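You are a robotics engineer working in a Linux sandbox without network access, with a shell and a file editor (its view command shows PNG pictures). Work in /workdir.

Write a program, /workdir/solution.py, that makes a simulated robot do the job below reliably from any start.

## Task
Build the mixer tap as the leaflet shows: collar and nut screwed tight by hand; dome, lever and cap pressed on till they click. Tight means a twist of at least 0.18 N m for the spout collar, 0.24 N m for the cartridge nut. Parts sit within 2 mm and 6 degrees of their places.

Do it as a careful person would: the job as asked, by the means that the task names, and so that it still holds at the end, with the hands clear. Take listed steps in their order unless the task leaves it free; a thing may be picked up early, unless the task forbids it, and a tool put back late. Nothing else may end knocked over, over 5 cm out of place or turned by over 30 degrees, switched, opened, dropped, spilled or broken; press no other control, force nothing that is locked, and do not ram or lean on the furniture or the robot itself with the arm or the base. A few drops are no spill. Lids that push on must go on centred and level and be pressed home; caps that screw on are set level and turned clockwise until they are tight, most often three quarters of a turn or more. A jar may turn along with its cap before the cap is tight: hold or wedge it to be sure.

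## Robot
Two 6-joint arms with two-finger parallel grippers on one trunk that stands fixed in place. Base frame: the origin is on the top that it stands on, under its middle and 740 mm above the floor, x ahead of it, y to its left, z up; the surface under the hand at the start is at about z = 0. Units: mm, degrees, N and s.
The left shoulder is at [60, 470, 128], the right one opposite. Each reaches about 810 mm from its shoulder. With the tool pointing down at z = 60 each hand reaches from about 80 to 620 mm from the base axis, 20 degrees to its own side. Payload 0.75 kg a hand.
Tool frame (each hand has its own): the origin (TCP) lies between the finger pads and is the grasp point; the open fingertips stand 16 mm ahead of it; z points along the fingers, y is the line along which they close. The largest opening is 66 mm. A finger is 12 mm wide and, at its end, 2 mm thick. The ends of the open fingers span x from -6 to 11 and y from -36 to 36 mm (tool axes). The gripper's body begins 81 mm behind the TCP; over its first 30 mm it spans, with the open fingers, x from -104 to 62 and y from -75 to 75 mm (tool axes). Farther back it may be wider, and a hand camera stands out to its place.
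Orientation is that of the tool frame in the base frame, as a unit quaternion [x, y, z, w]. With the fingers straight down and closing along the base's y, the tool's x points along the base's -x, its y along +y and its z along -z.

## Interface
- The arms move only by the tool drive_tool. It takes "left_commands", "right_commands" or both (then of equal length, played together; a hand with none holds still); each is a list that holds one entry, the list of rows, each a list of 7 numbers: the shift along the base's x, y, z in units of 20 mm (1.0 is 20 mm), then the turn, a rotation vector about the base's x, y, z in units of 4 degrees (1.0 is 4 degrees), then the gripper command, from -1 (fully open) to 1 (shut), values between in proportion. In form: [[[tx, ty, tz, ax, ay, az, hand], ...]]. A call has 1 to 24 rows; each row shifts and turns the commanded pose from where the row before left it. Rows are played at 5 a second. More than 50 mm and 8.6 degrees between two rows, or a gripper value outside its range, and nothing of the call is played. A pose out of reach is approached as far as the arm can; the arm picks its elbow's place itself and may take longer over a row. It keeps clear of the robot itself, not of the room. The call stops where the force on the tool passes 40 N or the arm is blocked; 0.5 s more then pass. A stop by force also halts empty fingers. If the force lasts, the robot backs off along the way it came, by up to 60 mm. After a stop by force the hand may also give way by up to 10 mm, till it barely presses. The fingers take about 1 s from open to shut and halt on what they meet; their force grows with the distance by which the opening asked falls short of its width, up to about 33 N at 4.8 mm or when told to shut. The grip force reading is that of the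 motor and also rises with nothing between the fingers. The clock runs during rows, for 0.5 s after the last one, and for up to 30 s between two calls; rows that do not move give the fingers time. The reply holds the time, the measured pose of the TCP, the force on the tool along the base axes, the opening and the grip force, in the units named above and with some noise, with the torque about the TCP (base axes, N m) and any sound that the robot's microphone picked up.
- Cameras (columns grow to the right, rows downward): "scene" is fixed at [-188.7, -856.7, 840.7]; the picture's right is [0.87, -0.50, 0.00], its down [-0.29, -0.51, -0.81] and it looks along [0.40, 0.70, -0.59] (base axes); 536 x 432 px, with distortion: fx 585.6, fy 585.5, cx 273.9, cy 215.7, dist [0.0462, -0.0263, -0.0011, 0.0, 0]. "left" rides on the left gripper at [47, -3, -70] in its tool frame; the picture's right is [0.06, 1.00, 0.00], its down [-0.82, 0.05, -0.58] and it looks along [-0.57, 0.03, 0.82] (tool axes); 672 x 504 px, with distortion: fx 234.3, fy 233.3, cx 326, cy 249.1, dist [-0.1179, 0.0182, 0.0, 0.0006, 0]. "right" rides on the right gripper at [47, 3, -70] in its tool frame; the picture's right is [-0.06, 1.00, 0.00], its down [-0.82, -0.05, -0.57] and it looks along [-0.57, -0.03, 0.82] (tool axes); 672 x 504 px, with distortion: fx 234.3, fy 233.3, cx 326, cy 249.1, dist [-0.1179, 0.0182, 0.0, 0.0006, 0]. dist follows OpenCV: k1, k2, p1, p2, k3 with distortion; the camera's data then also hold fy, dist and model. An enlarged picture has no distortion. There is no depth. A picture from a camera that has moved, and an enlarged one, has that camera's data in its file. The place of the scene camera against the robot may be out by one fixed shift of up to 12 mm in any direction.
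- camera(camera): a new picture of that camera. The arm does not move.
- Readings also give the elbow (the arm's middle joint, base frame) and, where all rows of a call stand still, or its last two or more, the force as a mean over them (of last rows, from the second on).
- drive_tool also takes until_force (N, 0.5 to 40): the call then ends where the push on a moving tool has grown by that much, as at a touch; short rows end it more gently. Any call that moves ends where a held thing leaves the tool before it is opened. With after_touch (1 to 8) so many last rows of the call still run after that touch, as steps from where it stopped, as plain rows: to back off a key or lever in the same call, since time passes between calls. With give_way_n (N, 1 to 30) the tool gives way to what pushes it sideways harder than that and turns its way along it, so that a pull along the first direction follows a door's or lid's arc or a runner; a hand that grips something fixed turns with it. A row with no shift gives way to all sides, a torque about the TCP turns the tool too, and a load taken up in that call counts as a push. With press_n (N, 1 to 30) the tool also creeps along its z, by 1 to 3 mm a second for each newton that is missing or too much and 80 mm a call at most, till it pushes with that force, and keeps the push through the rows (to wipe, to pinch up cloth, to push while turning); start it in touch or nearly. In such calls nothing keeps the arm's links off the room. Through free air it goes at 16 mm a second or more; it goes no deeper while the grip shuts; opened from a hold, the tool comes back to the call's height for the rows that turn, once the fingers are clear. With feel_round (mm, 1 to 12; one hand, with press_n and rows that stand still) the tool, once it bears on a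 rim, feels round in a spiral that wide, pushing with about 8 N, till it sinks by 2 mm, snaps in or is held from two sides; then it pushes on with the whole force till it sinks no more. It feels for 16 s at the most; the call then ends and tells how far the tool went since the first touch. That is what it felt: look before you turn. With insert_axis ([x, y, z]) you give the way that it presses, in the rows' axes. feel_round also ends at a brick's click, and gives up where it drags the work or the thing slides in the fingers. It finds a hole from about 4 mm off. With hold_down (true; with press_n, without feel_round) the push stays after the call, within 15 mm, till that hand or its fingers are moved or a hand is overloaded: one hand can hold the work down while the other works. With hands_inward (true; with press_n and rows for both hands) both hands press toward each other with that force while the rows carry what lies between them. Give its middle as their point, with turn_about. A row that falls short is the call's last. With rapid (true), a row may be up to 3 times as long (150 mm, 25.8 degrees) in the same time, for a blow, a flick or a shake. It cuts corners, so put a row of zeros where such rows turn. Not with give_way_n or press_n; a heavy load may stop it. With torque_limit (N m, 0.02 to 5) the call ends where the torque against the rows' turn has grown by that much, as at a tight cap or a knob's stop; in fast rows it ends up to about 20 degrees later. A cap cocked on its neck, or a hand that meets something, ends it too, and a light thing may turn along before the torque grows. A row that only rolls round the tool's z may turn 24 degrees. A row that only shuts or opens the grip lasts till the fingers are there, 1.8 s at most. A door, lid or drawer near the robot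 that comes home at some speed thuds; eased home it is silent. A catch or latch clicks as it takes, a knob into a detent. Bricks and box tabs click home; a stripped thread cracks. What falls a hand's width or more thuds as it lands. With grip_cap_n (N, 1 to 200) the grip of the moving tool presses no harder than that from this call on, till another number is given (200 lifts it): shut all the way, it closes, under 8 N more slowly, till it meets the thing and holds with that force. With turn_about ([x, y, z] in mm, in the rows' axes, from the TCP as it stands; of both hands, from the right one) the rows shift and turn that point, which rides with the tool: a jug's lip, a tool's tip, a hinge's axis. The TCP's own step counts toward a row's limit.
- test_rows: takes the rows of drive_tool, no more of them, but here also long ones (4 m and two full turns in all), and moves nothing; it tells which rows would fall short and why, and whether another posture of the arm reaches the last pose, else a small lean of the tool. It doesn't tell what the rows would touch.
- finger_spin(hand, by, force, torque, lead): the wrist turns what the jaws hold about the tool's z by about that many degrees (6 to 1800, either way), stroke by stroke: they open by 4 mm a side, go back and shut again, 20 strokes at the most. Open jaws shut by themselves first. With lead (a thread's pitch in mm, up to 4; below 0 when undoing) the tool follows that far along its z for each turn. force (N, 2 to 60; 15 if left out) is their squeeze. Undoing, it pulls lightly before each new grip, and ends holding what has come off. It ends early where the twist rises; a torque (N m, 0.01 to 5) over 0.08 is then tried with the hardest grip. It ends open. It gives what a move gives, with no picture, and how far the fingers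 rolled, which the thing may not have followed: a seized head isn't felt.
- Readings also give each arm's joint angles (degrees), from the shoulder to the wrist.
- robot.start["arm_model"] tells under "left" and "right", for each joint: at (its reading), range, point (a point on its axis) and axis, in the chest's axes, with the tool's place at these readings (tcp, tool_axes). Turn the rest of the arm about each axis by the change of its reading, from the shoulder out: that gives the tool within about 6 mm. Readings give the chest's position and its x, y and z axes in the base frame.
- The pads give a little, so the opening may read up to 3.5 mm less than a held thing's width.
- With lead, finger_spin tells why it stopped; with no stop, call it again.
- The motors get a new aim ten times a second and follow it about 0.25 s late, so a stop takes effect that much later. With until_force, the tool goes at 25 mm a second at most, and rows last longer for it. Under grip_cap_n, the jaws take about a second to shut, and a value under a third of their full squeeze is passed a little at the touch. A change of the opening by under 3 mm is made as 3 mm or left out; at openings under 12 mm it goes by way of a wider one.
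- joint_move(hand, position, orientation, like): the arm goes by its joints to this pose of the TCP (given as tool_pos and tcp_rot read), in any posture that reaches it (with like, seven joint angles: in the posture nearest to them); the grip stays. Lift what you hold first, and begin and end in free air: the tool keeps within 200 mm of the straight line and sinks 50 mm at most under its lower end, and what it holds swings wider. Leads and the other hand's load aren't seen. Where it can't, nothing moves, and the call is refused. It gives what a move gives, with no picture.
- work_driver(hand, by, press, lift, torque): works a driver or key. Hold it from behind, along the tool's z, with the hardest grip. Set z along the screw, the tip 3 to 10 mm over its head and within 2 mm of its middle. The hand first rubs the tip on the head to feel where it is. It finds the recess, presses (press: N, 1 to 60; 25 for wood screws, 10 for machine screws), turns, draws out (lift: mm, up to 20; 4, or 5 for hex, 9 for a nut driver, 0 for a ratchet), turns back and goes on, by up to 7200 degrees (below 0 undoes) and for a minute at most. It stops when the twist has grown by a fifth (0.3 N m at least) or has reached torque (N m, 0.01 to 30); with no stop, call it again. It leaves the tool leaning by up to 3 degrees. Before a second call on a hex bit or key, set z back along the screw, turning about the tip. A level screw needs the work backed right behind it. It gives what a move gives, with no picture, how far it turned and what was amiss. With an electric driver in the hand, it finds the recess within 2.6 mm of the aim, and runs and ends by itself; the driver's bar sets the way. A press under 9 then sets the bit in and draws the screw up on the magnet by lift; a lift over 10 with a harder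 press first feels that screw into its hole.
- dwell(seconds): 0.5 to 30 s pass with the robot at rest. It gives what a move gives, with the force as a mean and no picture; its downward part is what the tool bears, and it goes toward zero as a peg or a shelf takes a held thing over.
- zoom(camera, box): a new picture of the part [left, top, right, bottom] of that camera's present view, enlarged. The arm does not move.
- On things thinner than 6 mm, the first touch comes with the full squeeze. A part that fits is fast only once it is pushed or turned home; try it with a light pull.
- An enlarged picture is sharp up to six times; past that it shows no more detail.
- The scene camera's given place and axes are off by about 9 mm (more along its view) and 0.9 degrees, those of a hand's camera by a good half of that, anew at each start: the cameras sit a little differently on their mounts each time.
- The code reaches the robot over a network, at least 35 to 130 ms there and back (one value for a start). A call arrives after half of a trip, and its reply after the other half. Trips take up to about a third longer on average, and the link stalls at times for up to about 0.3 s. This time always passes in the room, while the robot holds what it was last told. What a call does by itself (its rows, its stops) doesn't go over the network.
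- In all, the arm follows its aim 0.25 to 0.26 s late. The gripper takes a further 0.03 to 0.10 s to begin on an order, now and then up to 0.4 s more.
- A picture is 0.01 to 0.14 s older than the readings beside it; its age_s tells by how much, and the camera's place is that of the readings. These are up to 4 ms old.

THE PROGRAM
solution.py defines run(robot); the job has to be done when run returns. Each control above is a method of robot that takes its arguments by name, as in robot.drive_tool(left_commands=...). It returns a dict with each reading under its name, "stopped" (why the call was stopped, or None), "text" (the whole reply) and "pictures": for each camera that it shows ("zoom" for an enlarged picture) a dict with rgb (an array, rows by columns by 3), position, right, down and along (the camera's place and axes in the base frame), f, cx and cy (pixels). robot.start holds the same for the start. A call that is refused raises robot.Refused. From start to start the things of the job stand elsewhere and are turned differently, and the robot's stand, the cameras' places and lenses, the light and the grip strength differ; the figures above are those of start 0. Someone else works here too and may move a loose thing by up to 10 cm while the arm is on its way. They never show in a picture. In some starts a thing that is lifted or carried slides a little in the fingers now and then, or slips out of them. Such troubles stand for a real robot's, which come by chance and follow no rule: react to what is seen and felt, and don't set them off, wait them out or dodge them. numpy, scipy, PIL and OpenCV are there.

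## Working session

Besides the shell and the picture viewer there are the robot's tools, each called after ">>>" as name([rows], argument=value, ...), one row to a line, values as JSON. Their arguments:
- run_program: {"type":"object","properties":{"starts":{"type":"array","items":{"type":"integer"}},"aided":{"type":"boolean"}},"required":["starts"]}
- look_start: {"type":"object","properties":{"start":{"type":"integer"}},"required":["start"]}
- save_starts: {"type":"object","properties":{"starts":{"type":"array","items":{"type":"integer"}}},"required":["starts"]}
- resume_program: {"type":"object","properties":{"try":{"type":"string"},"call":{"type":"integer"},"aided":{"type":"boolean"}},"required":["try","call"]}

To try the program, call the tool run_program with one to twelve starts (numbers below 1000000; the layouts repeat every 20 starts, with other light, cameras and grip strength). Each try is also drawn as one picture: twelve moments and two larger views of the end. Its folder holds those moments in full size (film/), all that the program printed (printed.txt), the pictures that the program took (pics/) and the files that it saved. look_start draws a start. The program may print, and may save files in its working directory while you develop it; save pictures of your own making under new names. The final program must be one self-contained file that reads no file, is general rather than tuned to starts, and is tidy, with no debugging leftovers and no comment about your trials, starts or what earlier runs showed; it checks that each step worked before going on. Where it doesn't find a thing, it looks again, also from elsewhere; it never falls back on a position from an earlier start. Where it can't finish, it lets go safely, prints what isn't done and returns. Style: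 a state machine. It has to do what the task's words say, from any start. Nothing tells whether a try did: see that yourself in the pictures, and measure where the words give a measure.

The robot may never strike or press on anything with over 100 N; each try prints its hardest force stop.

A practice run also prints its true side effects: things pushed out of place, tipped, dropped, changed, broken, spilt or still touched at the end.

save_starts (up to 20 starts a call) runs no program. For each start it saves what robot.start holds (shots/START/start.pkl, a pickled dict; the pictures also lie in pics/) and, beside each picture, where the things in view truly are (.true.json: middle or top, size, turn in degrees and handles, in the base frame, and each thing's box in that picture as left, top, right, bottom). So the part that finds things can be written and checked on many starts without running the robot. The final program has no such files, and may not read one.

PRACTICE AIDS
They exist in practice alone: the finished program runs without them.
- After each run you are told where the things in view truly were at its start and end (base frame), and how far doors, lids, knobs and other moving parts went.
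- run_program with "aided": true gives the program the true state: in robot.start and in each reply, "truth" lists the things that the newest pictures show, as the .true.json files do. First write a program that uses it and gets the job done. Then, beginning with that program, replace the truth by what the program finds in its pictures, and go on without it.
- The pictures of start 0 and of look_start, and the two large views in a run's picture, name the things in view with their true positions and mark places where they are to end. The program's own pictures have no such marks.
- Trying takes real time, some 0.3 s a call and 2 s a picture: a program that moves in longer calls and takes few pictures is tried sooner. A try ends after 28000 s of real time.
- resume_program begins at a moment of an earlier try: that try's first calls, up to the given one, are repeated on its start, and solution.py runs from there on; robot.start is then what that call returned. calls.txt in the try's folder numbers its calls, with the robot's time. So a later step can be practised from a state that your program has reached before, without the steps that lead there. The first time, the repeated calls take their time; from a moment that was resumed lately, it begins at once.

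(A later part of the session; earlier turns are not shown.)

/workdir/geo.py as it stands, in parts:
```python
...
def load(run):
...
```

```bash
cd /workdir; cat src/j_handle.py src/l_screw.py
```

```text
# ---------------------------------------------------------------- choosing grasps and viewpoints

SETTING_LEANS = range(15, 56, 5)
ANY_LEANS = range(-130, 131, 10)
PAD_GRIP = 0.09     # N m about the jaws' line that the pads bear before a part pivots


def is_over_tap(T):
    return size(T[:2, 3]) < 15


def hand_yaw(T):
    return wrap(heading(T[:3, 1]) - 90)


def grasp_pose(T, height, yaw, lean):
    """The tool's pose that holds a part's round wall at a height, with the fingers leaning from its axis."""
    R = upright_to(T[:3, 2]) @ hand_axes(yaw, lean)
    return pose(carry(T, height * Z) - R @ PAD, R)


def approach_height(part, T, tool):
    """How far above a grasp the fingers are clear of the part's body."""
    return carry(T, part.shape.hull)[:, 2].max() - carry(tool, PAD)[2] + 18


def strain(arm, T):
    """How awkward a pose of the tool is; infinite if the arm can't take it."""
    q = arm.posture(T)
    if q is None:
        return np.inf
    stretch = arm.chain.stretch(arm.chain.tool(q))
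    return size([q[3] / 60, max(0, 50 - q[4]) / 20, max(0, q[4] - 95) / 20, q[5] / 90, max(0, stretch - 540) / 30]) ** 2


def crowding(T, opening, solids, least):
    """The cost of the hand's being near things; infinite if it is nearer than least."""
    room = clearance(carry(T, hand_points(opening)), solids)
    return (max(0, least + 5 - room) / 4) ** 2 if room > least else np.inf


def grasps(rig, part, T, leans):
    """The ways to take a part that lies at T, as cost, arm and tool's pose, the cheapest first."""
    beneath = ["board", "table"] + ["slab"] * bool(T[2, 3] > SLAB_TOP - 5)
    around = rig.obstacles([part.name] + beneath)
    ground, own = [solid for name in beneath for solid in rig.solids[name]], part.solids(T)
    rises = [rise for rise in (0, 1.7, 3.4, 5.1, 6.8) if part.grip + rise * T[2, 2] < part.shape.high + 3]
    found = []
    for lean in leans:
        for yaw in heading(T[:3, 2]) + np.arange(0, 360, 5 if part.overhang else 15):
            tool = grasp_pose(T, part.grip, yaw, lean)
            pivoting = (part.overhang * np.cross(T[:3, 0], Z) @ tool[:3, 1] / PAD_GRIP) ** 2
            if pivoting > 1 or tool[2, 2] > -0.5:
                continue
            points = carry(tool, hand_points(part.opening))
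            rise = next((rise for rise in rises if clearance(points + rise * Z, ground) > 1.5), None)
            if rise is None:
                continue
            tool = raised(tool, rise)
            above = approach_height(part, T, tool)
            cost = (between(tool[:3, 2], -Z) / 35) ** 2 + (between(tool[:3, 1], Z) - 90) ** 2 / 400 + rise / 4 + 4 * pivoting
            cost += max(crowding(raised(tool, share * above), part.opening, around + own, 1) for share in (0, 0.5, 1))
            if cost < np.inf and not is_over_tap(T):
                cost += min(6, max(crowding(raised(tool, up), 0, rig.tap_solids(), 8) for up in (70, 130)))
            for arm in rig.arms if cost < np.inf else ():
                if strain(arm, raised(tool, max(above, part.lift) + 15)) < np.inf:
                    found.append((cost + strain(arm, tool), arm, tool))
    return sorted((one for one in found if one[0] < np.inf), key=lambda one: one[0])


def setting_turn(arm, part, held):
    """The cost and the best angle for setting on the tap a part that is held so in the tool."""
    rig = arm.rig
    solids = (rig.solids["slab"] + rig.solids["leaflet"] + [drum(min(18, part.width / 2 - 6), SLAB_TOP, COLUMN_TOP)]
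              + [solid for other in rig.parts if other.mounted for solid in other.solids()[1:]])
    inward = bearing(arm, np.zeros(3)) - hand_yaw(inverse(held))
    turns = [] if part.has_bar else list(inward + np.arange(-45, 46, 15))
    options = []
    for turn in turns + [part.turn] * (part.turn is not None):
        tools = [part.at(height, turn) @ inverse(held) for height in (part.clear + 22, part.seat)]
        cost = sum(strain(arm, tool) + crowding(tool, part.width, solids, 0.5) for tool in tools) / 2
        amiss = 0 if part.turn is None else abs(wrap(turn - part.turn))
        options.append((cost + (amiss > 1) + amiss / 120, turn))
    return min(options)


def plan_grasp(rig, part, T):
    """The arm and the tool's pose to take a part with, so that it can go straight on the tap; else None."""
    least, best = np.inf, None
    for cost, arm, tool in grasps(rig, part, T, SETTING_LEANS):
        held = inverse(tool) @ T
        if cost < least - 0.5:
            bar_hidden = part.shape is LEVER and held[0, 0] > -0.3
            cost += setting_turn(arm, part, held)[0] + 5 * bar_hidden
        if cost < least - 0.5:
            cost += sum(min(2, setting_turn(arm, part, turned(held, sag * Y, PAD))[0] / 8) for sag in (-6, -3, 6))
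        if cost < least - 0.5:
            least, best = cost, (arm, tool)
    return best


def unhandiness(rig, part, T, solids):
    """The cost of the plainest grasp that takes a part from T straight to the tap."""
    costs, lying = [20.0], tilt(T) > 45
    for arm in rig.arms:
        if lying and part.has_bar and T[2, 1] * arm.shoulder[1] < 0:
            continue
        yaw = heading(T[:3, 2]) if lying else bearing(arm, T[:3, 3] * (not part.has_bar)) + heading(T[:3, 0]) * part.has_bar
        tool = grasp_pose(T, part.grip, yaw, 48 if lying else 28)
        cost = strain(arm, tool)
        costs.append(cost if cost == np.inf else cost + crowding(tool, part.opening, solids, 5))
    return min(costs)


def resting_places(rig, part):
    """Free places on the board for a part, upright or on its side, with their costs and the handiest first."""
    solids, places = rig.obstacles([part.name, "board", "table"]), []
    for up in [Y] + [-Y] * part.has_bar + [Z] * (part.shape is not SPOUT):
        for spot in level_grid(-120, 120, -360, 360, BOARD_TOP, 40).reshape(-1, 3):
            for yaw in range(0, 360, 30) if clearance(spot + 10 * Z, solids) > 25 else ():
                place = pose(spot, rot(yaw * Z) @ upright_to(up).T)
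                place = raised(place, BOARD_TOP - carry(place, part.shape.skin)[:, 2].min())
                points = carry(place, part.shape.skin)
                room = min(clearance(points, solids), 15 + (BOARD_HALF - np.abs(points[:, :2])).min())
                if room > 20:
                    places.append((unhandiness(rig, part, place, solids) + 100 / room, place))
    return sorted(places, key=lambda one: one[0])


def laying_ways(arm, part, held, places, most):
    """The cheapest ways to set down at one of these places a part that is held so, as cost and tool's pose."""
    solids, ways = arm.rig.obstacles([part.name]), []
    if not part.has_bar:
        held = held @ pose(R=rot((heading(-held[2]) - 90) * Z))
    for cost, place in places:
        tool = place @ inverse(held)
        if len(ways) == most and cost > ways[-1][0]:
            break
        cost += strain(arm, tool) if tool[2, 2] < -0.5 else np.inf
        if cost < np.inf:
            fall = np.clip(BOARD_TOP + 2 - carry(tool, hand_points(part.opening))[:, 2].min(), 0, 10)
            tool, cost = raised(tool, fall), cost + fall / 2
            cost += crowding(tool, part.opening, solids, 1) + crowding(raised(tool, 30), part.opening, solids, 14)
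        if cost < np.inf and all(strain(arm, turned(raised(tool, 40), way * Z, place[:3, 3])) < np.inf for way in (-8, 8)):
            ways = sorted(ways + [(cost, tool)], key=lambda one: one[0])[:most]
    return ways


def plan_shift(rig, part):
    """The arm and the tool's pose to take a part with, so that it can be laid down more handily; else None."""
    places, least, best = resting_places(rig, part), np.inf, None
    for cost, arm, tool in grasps(rig, part, part.T, ANY_LEANS)[:30]:
        worthwhile = [one for one in places if one[0] < least - cost - 0.5]
        for further, _ in laying_ways(arm, part, inverse(tool) @ part.T, worthwhile, 1):
            if cost + further < least:
                least, best = cost + further, (arm, tool)
    return best


def viewpoint(arm, target, distance, lean=20, yaw=0):
    """A posture from which this hand's camera has the target in clear view; None if there is none."""
    solids, options = arm.rig.obstacles() + arm.other.solids(), []
    for leaning in (10, 20, 30, 40, 50):
        for aside in (0, -30, 30, -60, 60):
            for farther in (0, 50, 100):
                T = arm.facing(target, distance + farther, bearing(arm, target) + aside, leaning)
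                q = arm.posture(T)
                if q is not None and clearance(arm.outline(q), solids) > 20:
                    hidden = not unhidden((T @ arm.mount)[:3, 3], target, [s for s in solids if s.distance(target) > 8])
                    options.append((strain(arm, T) / 3 + abs(leaning - lean) / 15 + abs(aside - yaw) / 30
                                    + farther / 40 + 5 * hidden, q))
                    break
    return next((q for _, q in sorted(options, key=lambda option: option[0])[:6] if arm.route(q) is not None), None)


# ---------------------------------------------------------------- looking closely at a part

GOOD_FIT = 0.42


def close_views(arm, part, T, margin):
    """An enlarged picture of a part's body, and a whole one if it has a bar."""
    frame = (carry(T, part.shape.turned.skin)[::3, None] + margin * SIX_WAYS).reshape(-1, 3)
    return [arm.close_up(frame)] + ([arm.picture()] if part.has_bar else [])


def refit(part, views, T, screens=()):
    """The fit of a part that should be very near T."""
    shape = part.shape if part.has_bar else part.shape.turned
    return Fit(shape, views, T, (1.5, 1.5, 1.5, 3, 3, 2 if part.has_bar else 0.01), screens)


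def fit_anew(part, views, T, screens):
    """The fit of a part that is only roughly at T."""
    fit = pinpoint(part.shape, views[:1], T, screens)
    if part.has_bar:
        return Fit(part.shape, views, swung(part.shape, fit.T, views[1:])[1], (0.7, 0.7, 0.7, 1.5, 1.5, 3), screens)
    return fit


def fit_from_sides(part, looks, T, screens):
    """The fit of a part that is roughly at T to looks from several sides, each an enlarged and a whole picture.

    It gives the pose as the last look has it, and the mean of the looks' scores.
    """
    closes, wholes = zip(*looks)
    T = Fit(part.shape.turned, closes, T, (2.5, 2.5, 2.5, 7, 7, 0.01), screens).T
    if part.has_bar:
        T = swung(part.shape, T, wholes)[1]
    fits = [refit(part, look[:1 + part.has_bar], T, screens) for look in looks]
    say('    sides', carry(T, part.shape.core).round(), round(tilt(T)), [(round(fit.score, 2), fit.count) for fit in fits])
    fits[-1].score = sum(fit.score * fit.count for fit in fits) / (sum(fit.count for fit in fits) + 30)
    return fits[-1]


def fit_any_way_up(part, looks, guesses, screens):
    """The best fit to looks from several sides, from these rough poses or the best of them turned over."""
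    best = max((fit_from_sides(part, looks, guess, screens) for guess in guesses), key=lambda fit: fit.score)
    if part.is_symmetric:
        return best
    return max(best, fit_from_sides(part, looks, part.shape.flipped(best.T), screens), key=lambda fit: fit.score)


def find_on_tap(arm, part, heights):
    """The best fit of a part on the tap's axis, tried at these heights, from new pictures."""
    rig = arm.rig
    screens = [solid for solid in rig.tap_solids() if solid not in rig.solids[part.name]]
    views = close_views(arm, part, part.at(np.mean(heights)), 10 + np.ptp(heights) / 2)
    turn = heading(part.T[:3, 0]) if part.shape is CARTRIDGE else None
    fit = max((refit(part, views, part.at(height, turn), screens) for height in heights), key=lambda one: one.score)
    if part.shape is CARTRIDGE:
        fit.T = keyed(fit.T, views[0], 0.22)
    say('   on tap', part.name, round(fit.score, 2), fit.count, gap(fit.T, part.at(part.seat)))
    return fit


def find_near(arm, part, T, screens):
    """The fit of a part that should be at T, from new pictures; it is sought more widely if it isn't."""
    views = close_views(arm, part, T, 12)
    fit = refit(part, views, T, screens)
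    say('   refit', part.name, round(fit.score, 2), fit.count, gap(fit.T, T))
    for other in (refit(part, views, fit.T @ pose(R=rot(turn * Z)), screens) for turn in (-8, 8) if part.has_bar):
        fit = other if other.score > fit.score + 0.04 else fit
    if fit.score < GOOD_FIT + 0.05:
        fit = max(fit, fit_anew(part, views, T, screens), key=lambda one: one.score)
        say('   anew', round(fit.score, 2), fit.count, gap(fit.T, T))
    if part.shape is CARTRIDGE:
        fit.T = keyed(fit.T, views[0])
    return fit


# ---------------------------------------------------------------- turning and pressing parts on the tap

STROKE_LEAN = 22.0
THREAD = 3 * 360.0
FIRM_TWIST = 0.47       # N m as read, of which about 0.08 is the wrist's own friction
FINGERTIP = np.array([8.0, 0.0, 17.0])
BAR_GRIP = np.array([-122.0, 0.0, 54.0])     # on the spout, beyond the lever's end


def holds(arm, part):
    """Whether the shut jaws stand as wide as this part."""
    return arm.jaws == 0 and abs(arm.reads("opening") - part.width + 1.2) < 3.5


def withdraw(arm):
    """Draws the hand back along its fingers, upward or toward its shoulder, till it is clear of everything."""
    start, solids, points = arm.tool, arm.rig.obstacles(), np.vstack([hand_points(arm.jaws), hand_points(0)])
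    homeward = unit(unit(arm.shoulder - start[:3, 3]) + 0.4 * Z)
    for way in (unit(Z - start[:3, 2]), -start[:3, 2], Z, homeward):
        poses = [shifted(start, back * way) for back in range(10, 121, 10)]
        rooms = [clearance(carry(T, points), solids) for T in poses]
        count = next((k + 1 for k, room in enumerate(rooms) if room > 16), len(rooms))
        if all(arm.posture(T) is not None for T in poses[:count]):
            arm.glide(poses[count - 1], 10, rest=3)
            return
    arm.nudge(25 * (homeward - start[:3, 2]), rows=5, rest=3)


class Winder:
    """Turns a part that sits on the tap about the tap's axis, stroke by stroke.

    It learns as it goes by how much the open hand misses the part (bias), and how to bend
    a stroke so that it does not drag the tap along (drift).
    """

    def __init__(self, arm, part):
        self.arm, self.part, self.height = arm, part, part.T[2, 3]
        self.ahead = bearing(arm, np.zeros(3))
        self.half = next((half for half in range(58, 10, -4)
                          if all(arm.posture(raised(self.hold(side * half), 5)) is not None for side in (-1, 1))), 10)
        self.start, self.angle = arm.tool, 0.0
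        self.bias, self.drift = np.zeros(3), np.zeros(3)

    def hold(self, swing):
        """The tool's pose on the part, swung aside from the line from the shoulder."""
        return grasp_pose(self.part.at(self.height), self.part.grip, self.ahead + swing, STROKE_LEAN)

    @property
    def swing(self):
        return wrap(hand_yaw(self.arm.tool) - self.ahead)

    def reach(self):
        """Brings the open hand down round the part."""
        arm, tool = self.arm, self.hold(0)
        if size(carry(arm.tool, PAD) - carry(tool, PAD)) < 8:
            arm.set_jaws(self.part.opening)
            arm.glide(self.hold(self.swing), 10, rest=0)
            return
        park(arm.other)
        arm.jaws = self.part.opening
        arm.travel(arm.posture(raised(tool, approach_height(self.part, self.part.T, tool) + 5)), rest=3)
        follow_tap(arm.rig, arm.picture())
        arm.glide(tool, 6, rest=0)

    def regrip(self, swing):
        """Opens, swings round and closes squarely, since a grip off the middle drags the tap along.

        Tells how far the tap has turned since it was last seen.
        """
        arm, start = self.arm, self.swing
        arm.jaws = self.part.opening
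        swings = start + (swing - start) * eased(abs(swing - start) / 9.2)
        arm.follow(arm.postures(shifted(self.hold(angle), self.bias) for angle in swings), rest=1, wait=1)
        self.bias = np.clip(self.bias + 0.7 * (carry(self.hold(swing), PAD) - carry(arm.tool, PAD)), -3, 3)
        change = follow_tap(arm.rig, arm.picture())
        if abs(self.angle) > 1.5 * self.half:
            self.drift = np.clip(self.drift + 0.8 * change[:3, 3], -4, 4)
        for _ in range(3):
            miss = carry(self.hold(swing), PAD) - carry(arm.tool, PAD)
            say('   regrip', round(swing), miss, 'bias', self.bias, 'home', arm.rig.solids['board'][0].T[:2, 3])
            if size(miss[:2]) < 1.5 and abs(miss[2]) < 2.0:
                break
            arm.nudge(miss)
        arm.set_jaws(0)
        say('   closed', carry(arm.tool, PAD), arm.reads('contact_force'), arm.reads('opening'))
        if not holds(arm, self.part):
            raise Setback("it is not between the fingers")
        self.start, self.angle = arm.tool, 0.0
        return -heading(change[:3, 0])

    def turn_to(self, angle, push=0.0, rest=0):
        """Turns the hand to an angle from where it took its grip; gives the torque against a clockwise turn."""
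        arm, part, before = self.arm, self.part, hand_yaw(self.arm.tool)
        angles = self.angle + (angle - self.angle) * eased(abs(angle - self.angle) / 9.2)
        postures = arm.postures(shifted(turned(self.start, one * Z, np.zeros(3)), -self.drift * one / (2 * self.half))
                                for one in angles)
        try:
            arm.follow(postures, rest, [push] * len(postures))
        finally:
            done, self.angle = wrap(hand_yaw(arm.tool) - before), angle
            part.T, part.wound = pose(R=rot(done * Z)) @ part.T, part.wound - done
            say('   turned', round(done, 1), 'wound', round(part.wound), carry(arm.tool, PAD), 'F', arm.reads('contact_force'), 'M', arm.reads('wrist_torque'))
        return float(arm.reads("wrist_torque")[2])

    def tighten(self, stroke):
        """Turns on by small steps, bearing down so that the tap stays put; tells whether the part is tight.

        It is tight where the twist rises steeply at the thread's end, or stays well over what is asked.
        """
        twists = [0.0] * 10
        self.turn_to(0, 7.0)
        while self.angle > -stroke:
            twists.append(self.turn_to(self.angle - (6 if twists[-1] < 0.22 else 2.3), 15.0, 1))
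            tight = twists[-1] > FIRM_TWIST and twists[-2] > 0.3 or np.sort(twists[-10:])[1] > self.part.twist + 0.1
            if tight:
                break
        self.arm.follow([self.arm.q], rest=1)
        return tight

    def screw(self):
        """Runs the part down its thread in long strokes, and tightens it by feel."""
        part, half = self.part, min(self.half, 34)
        while part.wound < THREAD - 45:
            stroke = min(2 * self.half, THREAD - 30 - part.wound)
            self.regrip(stroke / 2)
            twist = self.turn_to(-stroke, 4.0 * (part.wound < 60))
            self.height = part.T[2, 3] = part.rest + (part.seat - part.rest) * part.wound / THREAD
            if twist > 0.3:
                break
        self.regrip(half)
        for _ in range(8):
            if self.tighten(2 * half) or self.regrip(half) < -5:
                return
        raise Setback("it does not get tight")

    def feel_pins(self, angles):
        """Turns through these angles with a light push; tells whether the pins are in, and then centres their play."""
        for angle in angles:
            way, twist = np.sign(angle - self.angle), self.turn_to(angle, 6.0, 1)
            sunk = carry(self.start, PAD)[2] - carry(self.arm.tool, PAD)[2]
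            if abs(twist) > 0.35 or sunk > 0.65 * (self.part.rest - self.part.seat):
                self.turn_to(angle + way * (-8 if abs(twist) > 0.35 else 2), 0.0, 1)
                return True
        return False

    def key(self):
        """Turns the cartridge to its angle and to and fro there, or else all round, till its pins drop in."""
        part, stroke, amiss = self.part, None, None
        while stroke is None or stroke != amiss:
            amiss = wrap(part.turn - heading(part.T[:3, 0]))
            stroke = np.clip(amiss, -2 * self.half + 24, 2 * self.half - 24)
            self.regrip(-stroke / 2)
            self.turn_to(stroke)
        if self.feel_pins(stroke + np.array([0, 0, 3, -3, 6, -6, 9, -9, 12, -12])):
            return
        for _ in range(int(180 / (self.half - 8)) + 1):
            self.regrip(self.half - 4)
            if self.feel_pins(np.arange(0, 8 - 2 * self.half, -5)):
                return
        raise Setback("its pins do not find their holes")


def press_home(arm, part):
    """Presses on a part's top with the fingertips, harder and harder, till it clicks."""
    rig, R = arm.rig, hand_axes(bearing(arm, np.zeros(3)), 25)
    touching = pose((part.rest + part.shape.high) * Z - R @ FINGERTIP, R)
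    arm.jaws = part.tip_gap
    arm.travel(arm.posture(raised(touching, 20)), rest=0)
    arm.come_down(raised(touching, 1.5), FINGERTIP, 1.0)
    q, snaps, forces = arm.posture(raised(touching, -1), arm.q), rig.snaps, [0, 10, 16, 22, 27, 32, 37, 42]
    try:
        for force, harder in zip(forces, forces[1:]):
            arm.follow([q] * 3, 1, np.linspace(force, harder, 4)[1:], FINGERTIP)
            say('   thumb', harder, carry(arm.tool, FINGERTIP), 'F', arm.reads('contact_force'), arm.reads('opening'))
            if rig.snaps > snaps:
                break
        arm.follow([q] * 3, 0, np.linspace(harder, 0, 4)[1:], FINGERTIP)
    except Stopped:
        pass
    arm.glide(raised(touching, 25), 6, rest=0)


def straighten(arm, spout):
    """Takes the spout by its bar and swings it to the front."""
    tools = [pose(carry(T, BAR_GRIP) - R @ PAD, R) for T in (spout.T, spout.at(spout.seat, 0))
             for R in [hand_axes(heading(T[:3, 0]), 15)]]
    park(arm.other)
    arm.jaws = 45
    arm.travel(arm.posture(raised(tools[0], 35)), rest=0)
    arm.come_down(tools[0], PAD, 2.0, drop=25, tries=1)
    arm.set_jaws(0)
    for _ in range(6):
        miss = (carry(tools[1], PAD) - carry(arm.tool, PAD)) * Y
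        say('   straighten', miss, arm.reads('contact_force'), arm.reads('opening'))
        if size(miss) < 1.5:
            break
        arm.nudge(np.clip(miss, -6, 6), rows=3)
    arm.set_jaws(45)
    arm.glide(raised(arm.tool, 35), 8, rest=0)
```

```bash
cd /workdir; cat src/z_dev.py; cat t51.py; cat t38.py; cat ofl.py; cat exp/late.py; ls runs/037_start242 runs/037_start242/pics | head -30
```

```text
# ================================================================ development only
import pickle, time, traceback, os, collections
np.set_printoptions(precision=2, suppress=True, linewidth=170)
LOG = open('log.txt', 'w')
def say(*a):
    print(*a, file=LOG, flush=True)
class Rec:
    def __init__(s, robot):
        s._r = robot; s.start = robot.start; s.Refused = robot.Refused; s.log = [('start', {}, s._lite(robot.start))]; s.n0 = 0
    def _lite(s, r):
        r = dict(r); r['pictures'] = {k: {a: b for a, b in p.items() if a != 'rgb'} for k, p in r.get('pictures', {}).items()}; return r
    def __getattr__(s, n):
        def f(**kw):
            r = getattr(s._r, n)(**kw); s.log.append((n, kw, s._lite(r)))
            t = [l for l in r['text'].split('\n') if l and not l.startswith(('left', 'right', 'chest', 'time_s', 'taken', 'truth'))]
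            if t and n not in ('camera', 'zoom'): say('   #', s.n0 + len(s.log) - 1, n, ' | '.join(t)[:300])
            return r
        return f
VIEWS = {}
_old_view = Arm._view
def _new_view(self, picture):
    v = _old_view(self, picture); VIEWS[len(self.rig.robot.log) - 1] = dict(T=v.T, q=v.q, hand=self.hand, tool=v.T @ inverse(self.mount), opening=float(self.reads('opening')), held=self.held, white=self.white); return v
Arm._view = _new_view
NAMES = {'lower slide ring': 'slide ring', 'upper slide ring': 'slide ring', 'spout': 'tap spout', 'collar': 'spout collar', 'cartridge': 'tap cartridge', 'nut': 'cartridge nut', 'dome': 'dome cover', 'lever': 'tap lever', 'cap': 'lever cap'}
def truth(rig, name):
    for n, kw, r in rig.robot.log[::-1]:
        t = [t for t in r.get('truth') or [] if t['name'] == name]
        if t: return t
def say_part(job, T):
    rig, p = job.rig, job.part; ts, b = truth(rig, NAMES[p.name]), truth(rig, 'tap body'); x = ''
    if ts and b:
        R = rot((b[0]['yaw'] + 90) * Z); c = carry(T, p.shape.middle - {'cartridge': 2.35}.get(p.name, 0) * Z); f = lambda t: R.T @ (np.array(t['centre']) - [*b[0]['centre'][:2], 0]) - c
        t = min(ts, key=lambda t: size(f(t))); x = f"truth d {f(t).round(1)} tilt {t['tilt']} yaw {wrap(t['yaw'] - b[0]['yaw'] - 90 * (p.name == 'cartridge'))}"
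    say('   part', T[:3, 3], 'tilt', round(tilt(T), 1), 'yaw', round(heading(T[:3, 0]), 1), x, 'open', job.arm.reads('opening'))
def lag(arm):
    return arm.chain.joints(arm.aim, arm.q) - arm.q
T0 = time.time(); RESUME = None; STOP = lambda job, state: False
def say_state(job, state):
    rig = job.rig; n = rig.robot.n0 + len(rig.robot.log) - 1
    say('STATE', state.__name__, job.part.name, job.arm.hand, 'call', n, 't', rig.reading['time_s'], 'real', round(time.time() - T0))
    if state.__name__ not in ('choose', 'fasten', 'survey'): checkpoint(job, state, n)
    if STOP(job, state): raise KeyboardInterrupt
def checkpoint(job, state, n):
    rig = job.rig
    if not os.path.exists('ck_start.pkl'): pickle.dump((rig.start, rig.slab.image, rig.slab.known), open('ck_start.pkl', 'wb'))
    CK[n, state.__name__] = pickle.dumps(dict(solids={k: [(s.T, s.half, s.is_round) for s in v] for k, v in rig.solids.items()}, snaps=rig.snaps,
             arms=[{k: v for k, v in a.__dict__.items() if k not in ('rig', 'chain')} for a in rig.arms],
             parts=[{k: v for k, v in p.__dict__.items() if k in ('T', 'mounted', 'done', 'fastened', 'wound', 'fallen', 'leads')} for p in rig.parts], reading=rig.robot._lite(rig.reading),
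             job={k: v for k, v in job.__dict__.items() if k not in ('rig', 'arm', 'part', 'ruled_out') and not callable(v)}, arm=rig.arms.index(job.arm), part=rig.parts.index(job.part)))
    pickle.dump(CK, open('ck.pkl', 'wb'))
CK = {}
def restore(robot, run, n, name=None):
    cks = pickle.load(open(f'/workdir/runs/{run}/ck.pkl', 'rb')); key = [k for k in cks if k[0] == n and name in (None, k[1])][0]; d = pickle.loads(cks[key])
    now = robot.start; robot.start, *slab = pickle.load(open(f'/workdir/runs/{run}/ck_start.pkl', 'rb')); job = Job(robot); rig = job.rig; robot.n0 = n
    rig.reading = now if 'left_tool_pos' in now else d['reading']; rig.snaps = d['snaps']
    rig.slab.image, rig.slab.known = slab; rig.solids = {k: [Solid(*s) for s in v] for k, v in d['solids'].items()}
    for a, s in zip(rig.arms, d['arms']): a.__dict__.update(s)
    for p, s in zip(rig.parts, d['parts']): p.__dict__.update(s)
    job.__dict__.update(d['job']); job.arm, job.part = rig.arms[d['arm']], rig.parts[d['part']]
    return job, getattr(job, key[1])
def main(job, state): job.run(state)
def run(robot):
    robot = Rec(robot)
    if RESUME: job, state = restore(robot, *RESUME)
    else: job = Job(robot); state = job.survey
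    try: main(job, state)
    except KeyboardInterrupt: pass
    except Exception: print(traceback.format_exc()[-400:]); say(traceback.format_exc())
    finally:
        pickle.dump(robot.log, open('log.pkl', 'wb')); pickle.dump(dict(views=VIEWS), open('state.pkl', 'wb')); say('real', round(time.time() - T0), 'cpu', round(time.process_time()))
"""t51.py RUN PART: short log of one part in the drop test"""
import sys,re
t=open(f'runs/{sys.argv[1]}/log.txt').read().split('\n'); on=False; name=sys.argv[2]
for l in t:
    if l.startswith('STATE'):
        on=name in l.split(' call')[0] and 'survey' not in l
        if on and l.split()[1] in ('scan','examine','lay_down','grasp'): print(l.split(' t ')[0][6:])
        continue
    if not on or re.match(r'\s+(miss|sink|at part|tap moved|#|setting [0-9])',l) or ('runners' in l and name not in l): continue
    if l.startswith('   refit') or l.startswith('   anew'):
        l=' '.join(l.split('[')[0].split()); print('  ',l); continue
    print(re.sub(r'\s+',' ',l.replace('.0,',',').replace('.0]',']'))[:150])
"""dev: all insert attempts of a part: state before, sink trace, outcome"""
import sys,glob,re
name=sys.argv[1]
for d in sorted(sum([glob.glob(f'runs/{r}_start*') for r in sys.argv[2:]],[])):
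    L=open(d+'/log.txt').read().split('\n'); n=0
    for i,l in enumerate(L):
        if l.startswith('STATE insert '+name):
            n+=1
            if n>4: continue
            j=next(k for k in range(i+1,len(L)) if L[k].startswith('STATE') or k==len(L)-1)
            pre=next(L[k] for k in range(i,0,-1) if L[k].startswith('   part')); plan=next(L[k] for k in range(i,0,-1) if L[k].startswith('   plan')).split()
            num=lambda s:[float(x) for x in re.findall(r'-?\d+\.?\d*',s)]
            p=num(pre); tr=[]
            for x in L[i:j]:
                if 'hover' in x: v=num(x); tr.append(f'H({v[0]:.1f},{v[1]:.1f},{v[2]:.1f})'); f0=v[5]
                if '  sink' in x and len(tr)<7: v=num(x); tr.append(f'({v[0]:.1f},{v[1]:.1f},{v[2]:.1f}|{v[6]-f0:.0f})')
                if 'wiggle' in x: v=num(x); tr.append(f'W({v[0]:.1f},{v[1]:.1f},{v[2]:.1f})')
                if x.startswith('   part'): break
            ok='FAIL' if any('SETBACK' in x for x in L[i:j]) else 'ok  '
            print(d[5:8],d[-3:],ok,plan[1][0],plan[3],plan[5],f'err({p[5]:.1f},{p[6]:.1f},{p[7]:.1f}) yaw{p[4]:.0f}/{p[9]:.0f} tilt{p[3]:.0f}/{p[8]:.0f}',' '.join(tr))
"""dev: offline job from a checkpoint: job,state=load(run, call, name)"""
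import os,sys,glob
os.chdir('/tmp')
for f in sorted(glob.glob('/workdir/src/*.py')): exec(compile(open(f).read(),f,'exec'))
os.chdir('/workdir'); say=print
class Stub:
    class Refused(Exception): pass
    start={}; log=[]
def load(run,n,name=None):
    return restore(Stub(),run,n,name)
_RUNS={}
def view(run,i,job=None):
    """the picture of call i of a whole (not resumed) run"""
    if run not in _RUNS:
        d='/workdir/runs/'+run; log=pickle.load(open(d+'/log.pkl','rb')); S=pickle.load(open(d+'/state.pkl','rb'))['views']
        files=sorted(glob.glob(d+'/pics/*.png'),key=lambda f:int(os.path.basename(f).split('_')[0])); pics=[(j,k,p) for j,(n,kw,r) in enumerate(log) for k,p in r['pictures'].items()]; M={}
        for kind in ('left','right','zoom'):
            fs=[f for f in files if f.endswith(f'_{kind}.png')]; ps=[x for x in pics if x[1]==kind]
            for f,(j,k,p) in zip(fs[::-1],ps[::-1]):
                if j in S: M[j]=(f,p,S[j])
        _RUNS[run]=M,log
    f,p,st=_RUNS[run][0][i]; p=dict(p); p['rgb']=cv2.imread(f)[:,:,::-1].copy(); v=View(p,st['T']); v.file,v.tool,v.q,v.st=f,st['tool'],st['q'],st
    v.free=clear_of_fingers(v,st['tool'],st['opening'],1.0)
    if job: v.arm=next(a for a in job.rig.arms if a.hand==st['hand'])
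    return v
def calls(run,a,b):
    view(run,min(pickle.load(open(f'/workdir/runs/{run}/state.pkl','rb'))['views'])) if run not in _RUNS else 0
    return [i for i in sorted(_RUNS[run][0]) if a<i<=b]
def draw(v,shape,T,screens=(),name=None):
    im=v.rgb[:,:,::-1].copy()
    for u in v.pixels(visible_edges(shape,T,v,list(screens))[0]): cv2.circle(im,tuple(np.round(u).astype(int)),1,(0,255,0),-1)
    if name: cv2.imwrite(name,im)
    return im
DROP = [None]
_play = Arm.play
def play(self, steps):
    k = DROP[0]
    if k is None or len(steps) < 6: return _play(self, steps)
    k = min(k, len(steps) - 2); DROP[0] = None
    rows = [[*(s / ROW_UNITS).tolist(), 1 if i < k else -1] for i, s in enumerate(steps[:k + 2])]
    for s in steps[:k + 2]: self.aim = moved(self.aim, s)
    self.rig.call('drive_tool', **{self.hand + '_commands': [rows]}); self.set_jaws(0, 4); self.sure_of_aim = False
    raise Stopped(f'dropped in row {k}')
Arm.play = play
MOST_STEPS = 42
def main(job, state):
    rig = job.rig; rng = np.random.default_rng(int(abs(rig.start['left_tool_pos'][0] * 977 + rig.start['right_tool_pos'][1] * 131)))
    todo = [str(rng.choice(DROPPED))]; bring = Job.bring; say('will drop', todo)
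    def bring_():
        if job.part.name in todo and setting_turn(job.arm, job.part, job.arm.held)[0] < np.inf:
            todo.clear(); DROP[0] = int(rng.integers(8, 16))
        return bring(job)
    bring_.__name__ = 'bring'; job.bring = bring_
    job.run(state)
DROPPED = ['lever', 'lever', 'cap', 'none', 'none']
runs/037_start242:
calls.txt
ck.pkl
ck_start.pkl
film
film.png
log.pkl
log.txt
pics
printed.txt
solution.py
state.pkl

runs/037_start242/pics:
000_left.json
000_left.png
000_right.json
000_right.png
000_scene.json
000_scene.png
006_left.json
006_left.png
008_left.json
008_left.png
012_left.json
012_left.png
015_left.json
015_left.png
019_left.json
019_left.png
```

```bash
cd /workdir; for s in 240 241 242 243 244 245 246 247 248 249 250 251; do echo "== $s"; grep -c STATE runs/037_start$s/log.txt; grep -E "SETBACK|will drop" runs/037_start$s/log.txt | cut -c1-110 | uniq -c | head -24; done
```

```text
== 240
102
      1 will drop ['cap']
      1 SETBACK cap bring dropped in row 10
      4 SETBACK cap insert it has caught at the rim
      1 SETBACK cap lay_down the right arm stopped: stopped in row 20 (right hand): the held thing left the tool; the 
      1 SETBACK cap grasp no hand can take it as it lies
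== 241
73
      1 will drop ['none']
      1 SETBACK collar grasp the left arm stopped: stopped in row 7 (left hand): the held thing left the tool; the com
== 242
104
      1 will drop ['none']
      1 SETBACK dome bring the right arm stopped: stopped in row 12 (right hand): the held thing left the tool; the co
      1 SETBACK lever grasp the right arm stopped: stopped in row 3 (right hand): the force on the tool passed its lim
      4 SETBACK lever insert it has caught at the rim
      1 SETBACK lever grasp the right arm stopped: stopped in row 8 (right hand): the held thing left the tool; the co
      1 SETBACK lever locate it is not here
== 243
85
      1 will drop ['lever']
      1 SETBACK lever bring dropped in row 14
      2 SETBACK lever locate it is not here
== 244
52
      1 will drop ['cap']
      1 SETBACK spout grasp the left arm stopped: stopped in row 22 (left hand): the held thing left the tool; the com
      1 SETBACK spout locate it is not here
      8 SETBACK spout grasp the left arm stopped: stopped in row 3 (left hand): the force on the tool passed its limit
== 245
44
      1 will drop ['none']
      2 SETBACK lower slide ring insert the left arm stopped: stopped in row 3 (left hand): the force on the tool pass
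      2 SETBACK lower slide ring insert the hand does not settle over the tap
      7 SETBACK lower slide ring locate it is not here
== 246
73
      1 will drop ['none']
      1 SETBACK cartridge grasp the right arm stopped: stopped in row 7 (right hand): the held thing left the tool; th
== 247
81
      1 will drop ['none']
      1 SETBACK dome bring the right arm stopped: stopped in row 13 (right hand): the held thing left the tool; the co
== 248
109
      1 will drop ['lever']
      1 SETBACK dome grasp it no longer lies as it did
      1 SETBACK dome examine it is not where it was seen
      1 SETBACK lever bring dropped in row 11
      6 SETBACK lever insert it has caught at the rim
== 249
104
      1 will drop ['none']
      1 SETBACK lever bring the right arm stopped: stopped in row 15 (right hand): the held thing left the tool; the c
      1 SETBACK lever grasp the fingers did not close on it
      1 SETBACK lever bring the left arm stopped: stopped in row 6 (left hand): the held thing left the tool; the comm
      1 SETBACK cap insert it has caught at the rim
== 250
69
      1 will drop ['none']
== 251
110
      1 will drop ['none']
      1 SETBACK lower slide ring insert it has caught at the rim
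      1 SETBACK dome bring the right arm stopped: stopped in row 6 (right hand): the held thing left the tool; the com
      1 SETBACK lever bring the right arm stopped: stopped in row 7 (right hand): the held thing left the tool; the co
      6 SETBACK lever insert it has caught at the rim
```

```bash
cd /workdir; export OMP_NUM_THREADS=1 OPENBLAS_NUM_THREADS=1; python t38.py lever 037 | cut -c1-250
```

```text
037 240 ok   r 29 29 err(-1.4,0.2,1.1) yaw0/0 tilt1/2 H(0.1,-0.6,203.4) (0.1,-0.2,198.4|2) (-0.1,-0.2,195.2|0)
037 241 ok   r 30 29 err(0.9,0.8,0.3) yaw0/-1 tilt0/0 H(-0.9,0.0,202.4) (-0.7,-0.6,199.5|-0) (-1.0,-0.8,198.2|-0) (-1.2,-0.6,194.1|0)
037 242 FAIL r 144 44 err(-0.9,-4.6,-2.7) yaw-0/3 tilt2/5 H(0.4,-0.2,202.8) (0.7,0.2,202.1|6) (0.7,0.5,202.0|9) W(0.8,0.5,202.0) W(0.7,0.5,202.0)
037 242 FAIL r 144 44 err(-1.0,-4.7,-2.2) yaw-0/3 tilt0/4 H(-0.4,-1.3,202.8) (-0.1,0.1,202.0|3) (0.0,0.3,201.8|8) (0.0,0.2,201.8|10) W(-0.1,-0.3,201.7) W(0.0,-0.3,201.6)
037 242 FAIL r 144 44 err(0.0,-6.0,-0.8) yaw0/4 tilt1/3 H(0.0,-0.3,203.1) (0.5,0.3,201.9|2) (0.4,0.3,201.9|3) (0.5,0.3,201.8|6) (0.7,0.3,201.9|7) (0.7,0.2,201.8|8) W(0.6,0.3,201.8) W(0.5,0.1,201.8)
037 242 FAIL r 144 44 err(-0.6,-5.1,-0.2) yaw1/4 tilt0/3 H(-0.0,-0.6,201.2) (-0.1,-0.4,201.1|1) (-0.0,-0.4,201.0|3) (-0.0,-0.4,201.1|4) (0.4,-0.4,201.3|5) (0.3,-0.3,201.2|8) (0.4,-0.4,201.2|9) W(0.2,-0.3,201.2) W(0.4,-0.5,201.2)
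037 243 ok   r 51 45 err(-0.6,-0.1,0.7) yaw0/-3 tilt0/1 H(-0.0,-0.2,203.7) (0.2,-0.0,199.8|0) (-0.4,0.8,199.1|1) (-0.6,1.4,196.4|1) (-0.6,1.2,194.3|1)
037 246 ok   r 25 29 err(-0.3,1.8,0.6) yaw1/0 tilt0/1 H(-0.4,-0.7,203.1) (-0.7,-0.8,198.2|-0) (-0.5,-0.2,197.2|0) (-0.6,-0.7,194.1|1)
037 247 ok   r 28 28 err(-0.2,0.9,1.8) yaw0/-1 tilt0/1 H(-0.8,0.1,201.0) (0.2,0.3,198.2|1) (0.6,-0.2,197.2|1) (0.4,-0.4,192.2|0)
037 248 FAIL l 59 45 err(1.3,-0.3,0.8) yaw-0/3 tilt1/2 H(-0.4,0.1,203.4) (-1.3,1.0,200.4|-0) (-1.3,0.9,200.5|-2) (-1.1,0.9,200.7|0) (-0.7,0.6,200.4|1) (-0.7,0.6,200.3|6) (-0.7,0.7,200.3|6) W(-0.7,0.8,200.6) W(-0.9,0.9,200.6)
037 248 FAIL l 59 45 err(1.0,-0.9,0.5) yaw-0/3 tilt0/1 H(-0.4,0.3,203.4) (-1.2,1.0,200.2|0) (-1.2,1.0,200.2|2) (-1.2,1.0,200.2|4) (-1.2,1.1,200.1|6) (-1.1,1.2,200.1|6) (-1.1,1.2,200.1|7) W(-1.0,1.2,199.9) W(-1.3,1.7,199.9)
037 248 FAIL l 59 45 err(0.7,-0.2,-0.1) yaw-0/3 tilt0/0 H(0.0,0.8,203.4) (0.3,0.7,200.4|1) (0.3,0.6,200.4|3) (0.4,0.5,200.3|5) (0.4,0.6,200.3|6) (0.4,0.5,200.4|8) (0.3,0.6,200.1|9) W(0.2,0.6,200.2) W(-0.2,0.9,200.2)
037 248 FAIL l 59 45 err(-0.1,-0.3,0.6) yaw-0/3 tilt0/1 H(-1.0,0.8,203.7) (-0.6,0.4,200.6|0) (-0.6,0.4,200.6|2) (-0.6,0.5,200.5|4) (-0.6,0.4,200.6|6) (-0.6,0.4,200.6|7) (-0.5,0.5,200.6|8) W(-0.5,0.4,200.6) W(-0.5,0.3,200.6)
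037 249 ok   l 79 55 err(-0.6,0.5,0.7) yaw-0/0 tilt2/2 H(0.2,0.5,202.6) (-0.4,0.6,198.7|0) (-0.2,0.2,198.1|2) (-0.1,-0.0,198.1|2) (-0.1,0.1,198.1|3) (-0.1,0.0,198.0|4) (-0.0,-0.0,198.0|5)
037 250 ok   r 24 33 err(0.2,0.6,0.9) yaw1/0 tilt1/1 H(-1.2,0.1,203.2) (-0.3,-0.4,197.7|-0) (-0.6,-0.7,193.8|-0)
037 251 FAIL r -41 34 err(1.0,0.0,0.5) yaw-1/-5 tilt1/2 H(-0.8,-0.4,203.2) (-1.0,-0.2,200.4|2) (-1.4,-0.3,200.3|2) (-1.4,-0.5,200.2|5) (-1.3,-0.3,200.2|5) (-1.3,-0.3,200.2|8) (-1.4,-0.3,200.1|9) W(-1.3,-0.3,200.1) W(-1.3,-0.4,200.2)
037 251 FAIL r -41 34 err(0.6,-1.0,1.2) yaw-0/-3 tilt0/1 H(-0.2,-1.3,203.2) (-1.3,-1.8,200.2|1) (-1.3,-1.5,200.2|1) (-1.3,-1.3,200.1|3) (-1.3,-1.3,200.0|4) (-1.2,-1.2,200.1|5) (-1.3,-1.2,200.0|7) W(-1.3,-1.2,199.7) W(-1.5,-1.6,199.7)
037 251 FAIL r -41 34 err(0.4,-1.1,0.9) yaw-0/-2 tilt0/1 H(-0.0,0.1,201.1) (-0.6,-0.2,200.2|2) (-0.9,-0.5,200.1|3) (-0.8,-0.8,200.1|5) (-0.9,-0.7,200.1|5) (-0.8,-0.6,200.0|8) (-0.8,-0.6,200.0|8) W(-0.8,-0.6,199.9) W(-0.7,-0.4,200.0)
037 251 FAIL r -41 34 err(0.7,-1.0,0.6) yaw-0/-2 tilt0/1 H(0.7,-1.4,202.3) (-0.8,-0.2,200.1|1) (-0.8,-0.1,200.1|1) (-0.8,0.0,200.1|4) (-1.2,-0.3,200.0|6) (-1.2,-0.3,200.0|6) (-1.1,-0.2,200.1|7) W(-1.3,-0.2,200.1) W(-1.5,-0.4,200.0)
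```

```bash
cd /workdir; for s in 240 241 242 243 246 247 248 249 250 251; do echo "== $s"; awk '/STATE inspect cartridge/{f=1} /STATE examine nut/{f=0} f&&/   part/{print}' runs/037_start$s/log.txt | tail -1; python - <<E
import pickle
L=pickle.load(open('runs/037_start$s/log.pkl','rb'))
last=None;out=[]
b=None
for i,(n,kw,r) in enumerate(L):
    T={t['name']:t for t in r.get('truth') or []}
    if 'tap body' in T and 'tap cartridge' in T and T['tap cartridge']['centre'][2]>150 and T['tap cartridge']['centre'][2]<159:
        d=((T['tap cartridge']['yaw']-T['tap body']['yaw'])+180)%360-180
        if d!=last: out.append((i,d)); last=d
print(out[-12:])
E
done
```

```text
== 240
   part [ -0.86  -0.19 114.31] tilt 0.2 yaw -90.9 truth d [ 0.8  1.2 -0.8] tilt 0 yaw -91.0 open 65.6
[(322, -2.0), (324, -1.0)]
== 241
   part [ -0.54  -0.3  114.18] tilt 0.1 yaw -90.3 truth d [ 0.6 -0.6 -0.7] tilt 0 yaw -90.0 open 66.0
[(351, 0.0), (403, 1.0)]
== 242
   part [ -0.18  -0.22 113.92] tilt 0.1 yaw -90.2 truth d [ 0.2 -0.6 -0.4] tilt 0 yaw -91.0 open 65.6
[(359, -1.0), (391, 0.0), (394, -1.0)]
== 243
   part [ -0.34   0.26 114.61] tilt 0.7 yaw -90.1 truth d [ 0.7 -0.7 -1.1] tilt 0 yaw -89.0 open 65.5
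[(343, 1.0), (372, 0.0), (434, 1.0), (446, 0.0)]
== 246
   part [ -0.76  -0.19 114.04] tilt 0.1 yaw -89.7 truth d [ 0.8  1.3 -0.5] tilt 0 yaw -90.0 open 65.5
[(350, -1.0), (353, 0.0), (385, -1.0), (388, 0.0), (459, -1.0)]
== 247
   part [ -1.07   1.26 113.68] tilt 1.7 yaw -89.4 truth d [ 1.3  1.  -0.2] tilt 0 yaw -88.0 open 65.9
[(375, 2.0)]
== 248
   part [ -1.08  -0.61 114.28] tilt 0.4 yaw -84.1 truth d [ 0.8  0.9 -0.8] tilt 0 yaw -88.0 open 65.7
[(374, 3.0), (376, 2.0), (407, 1.0)]
== 249
   part [ -0.12  -0.04 114.29] tilt 0.2 yaw -90.0 truth d [ 0.   0.3 -0.8] tilt 0 yaw -88.0 open 65.7
[(334, 2.0), (370, 3.0), (385, 2.0)]
== 250
   part [ -0.06  -0.45 114.3 ] tilt 0.3 yaw -91.1 truth d [-0.1  0.5 -0.8] tilt 0 yaw -91.0 open 65.6
[(318, -1.0), (358, 0.0)]
== 251
   part [ -0.43  -0.42 114.21] tilt 0.4 yaw -89.8 truth d [ 0.4  0.9 -0.7] tilt 0 yaw -90.0 open 66.0
[(333, 0.0), (809, -1.0), (811, 0.0)]
```

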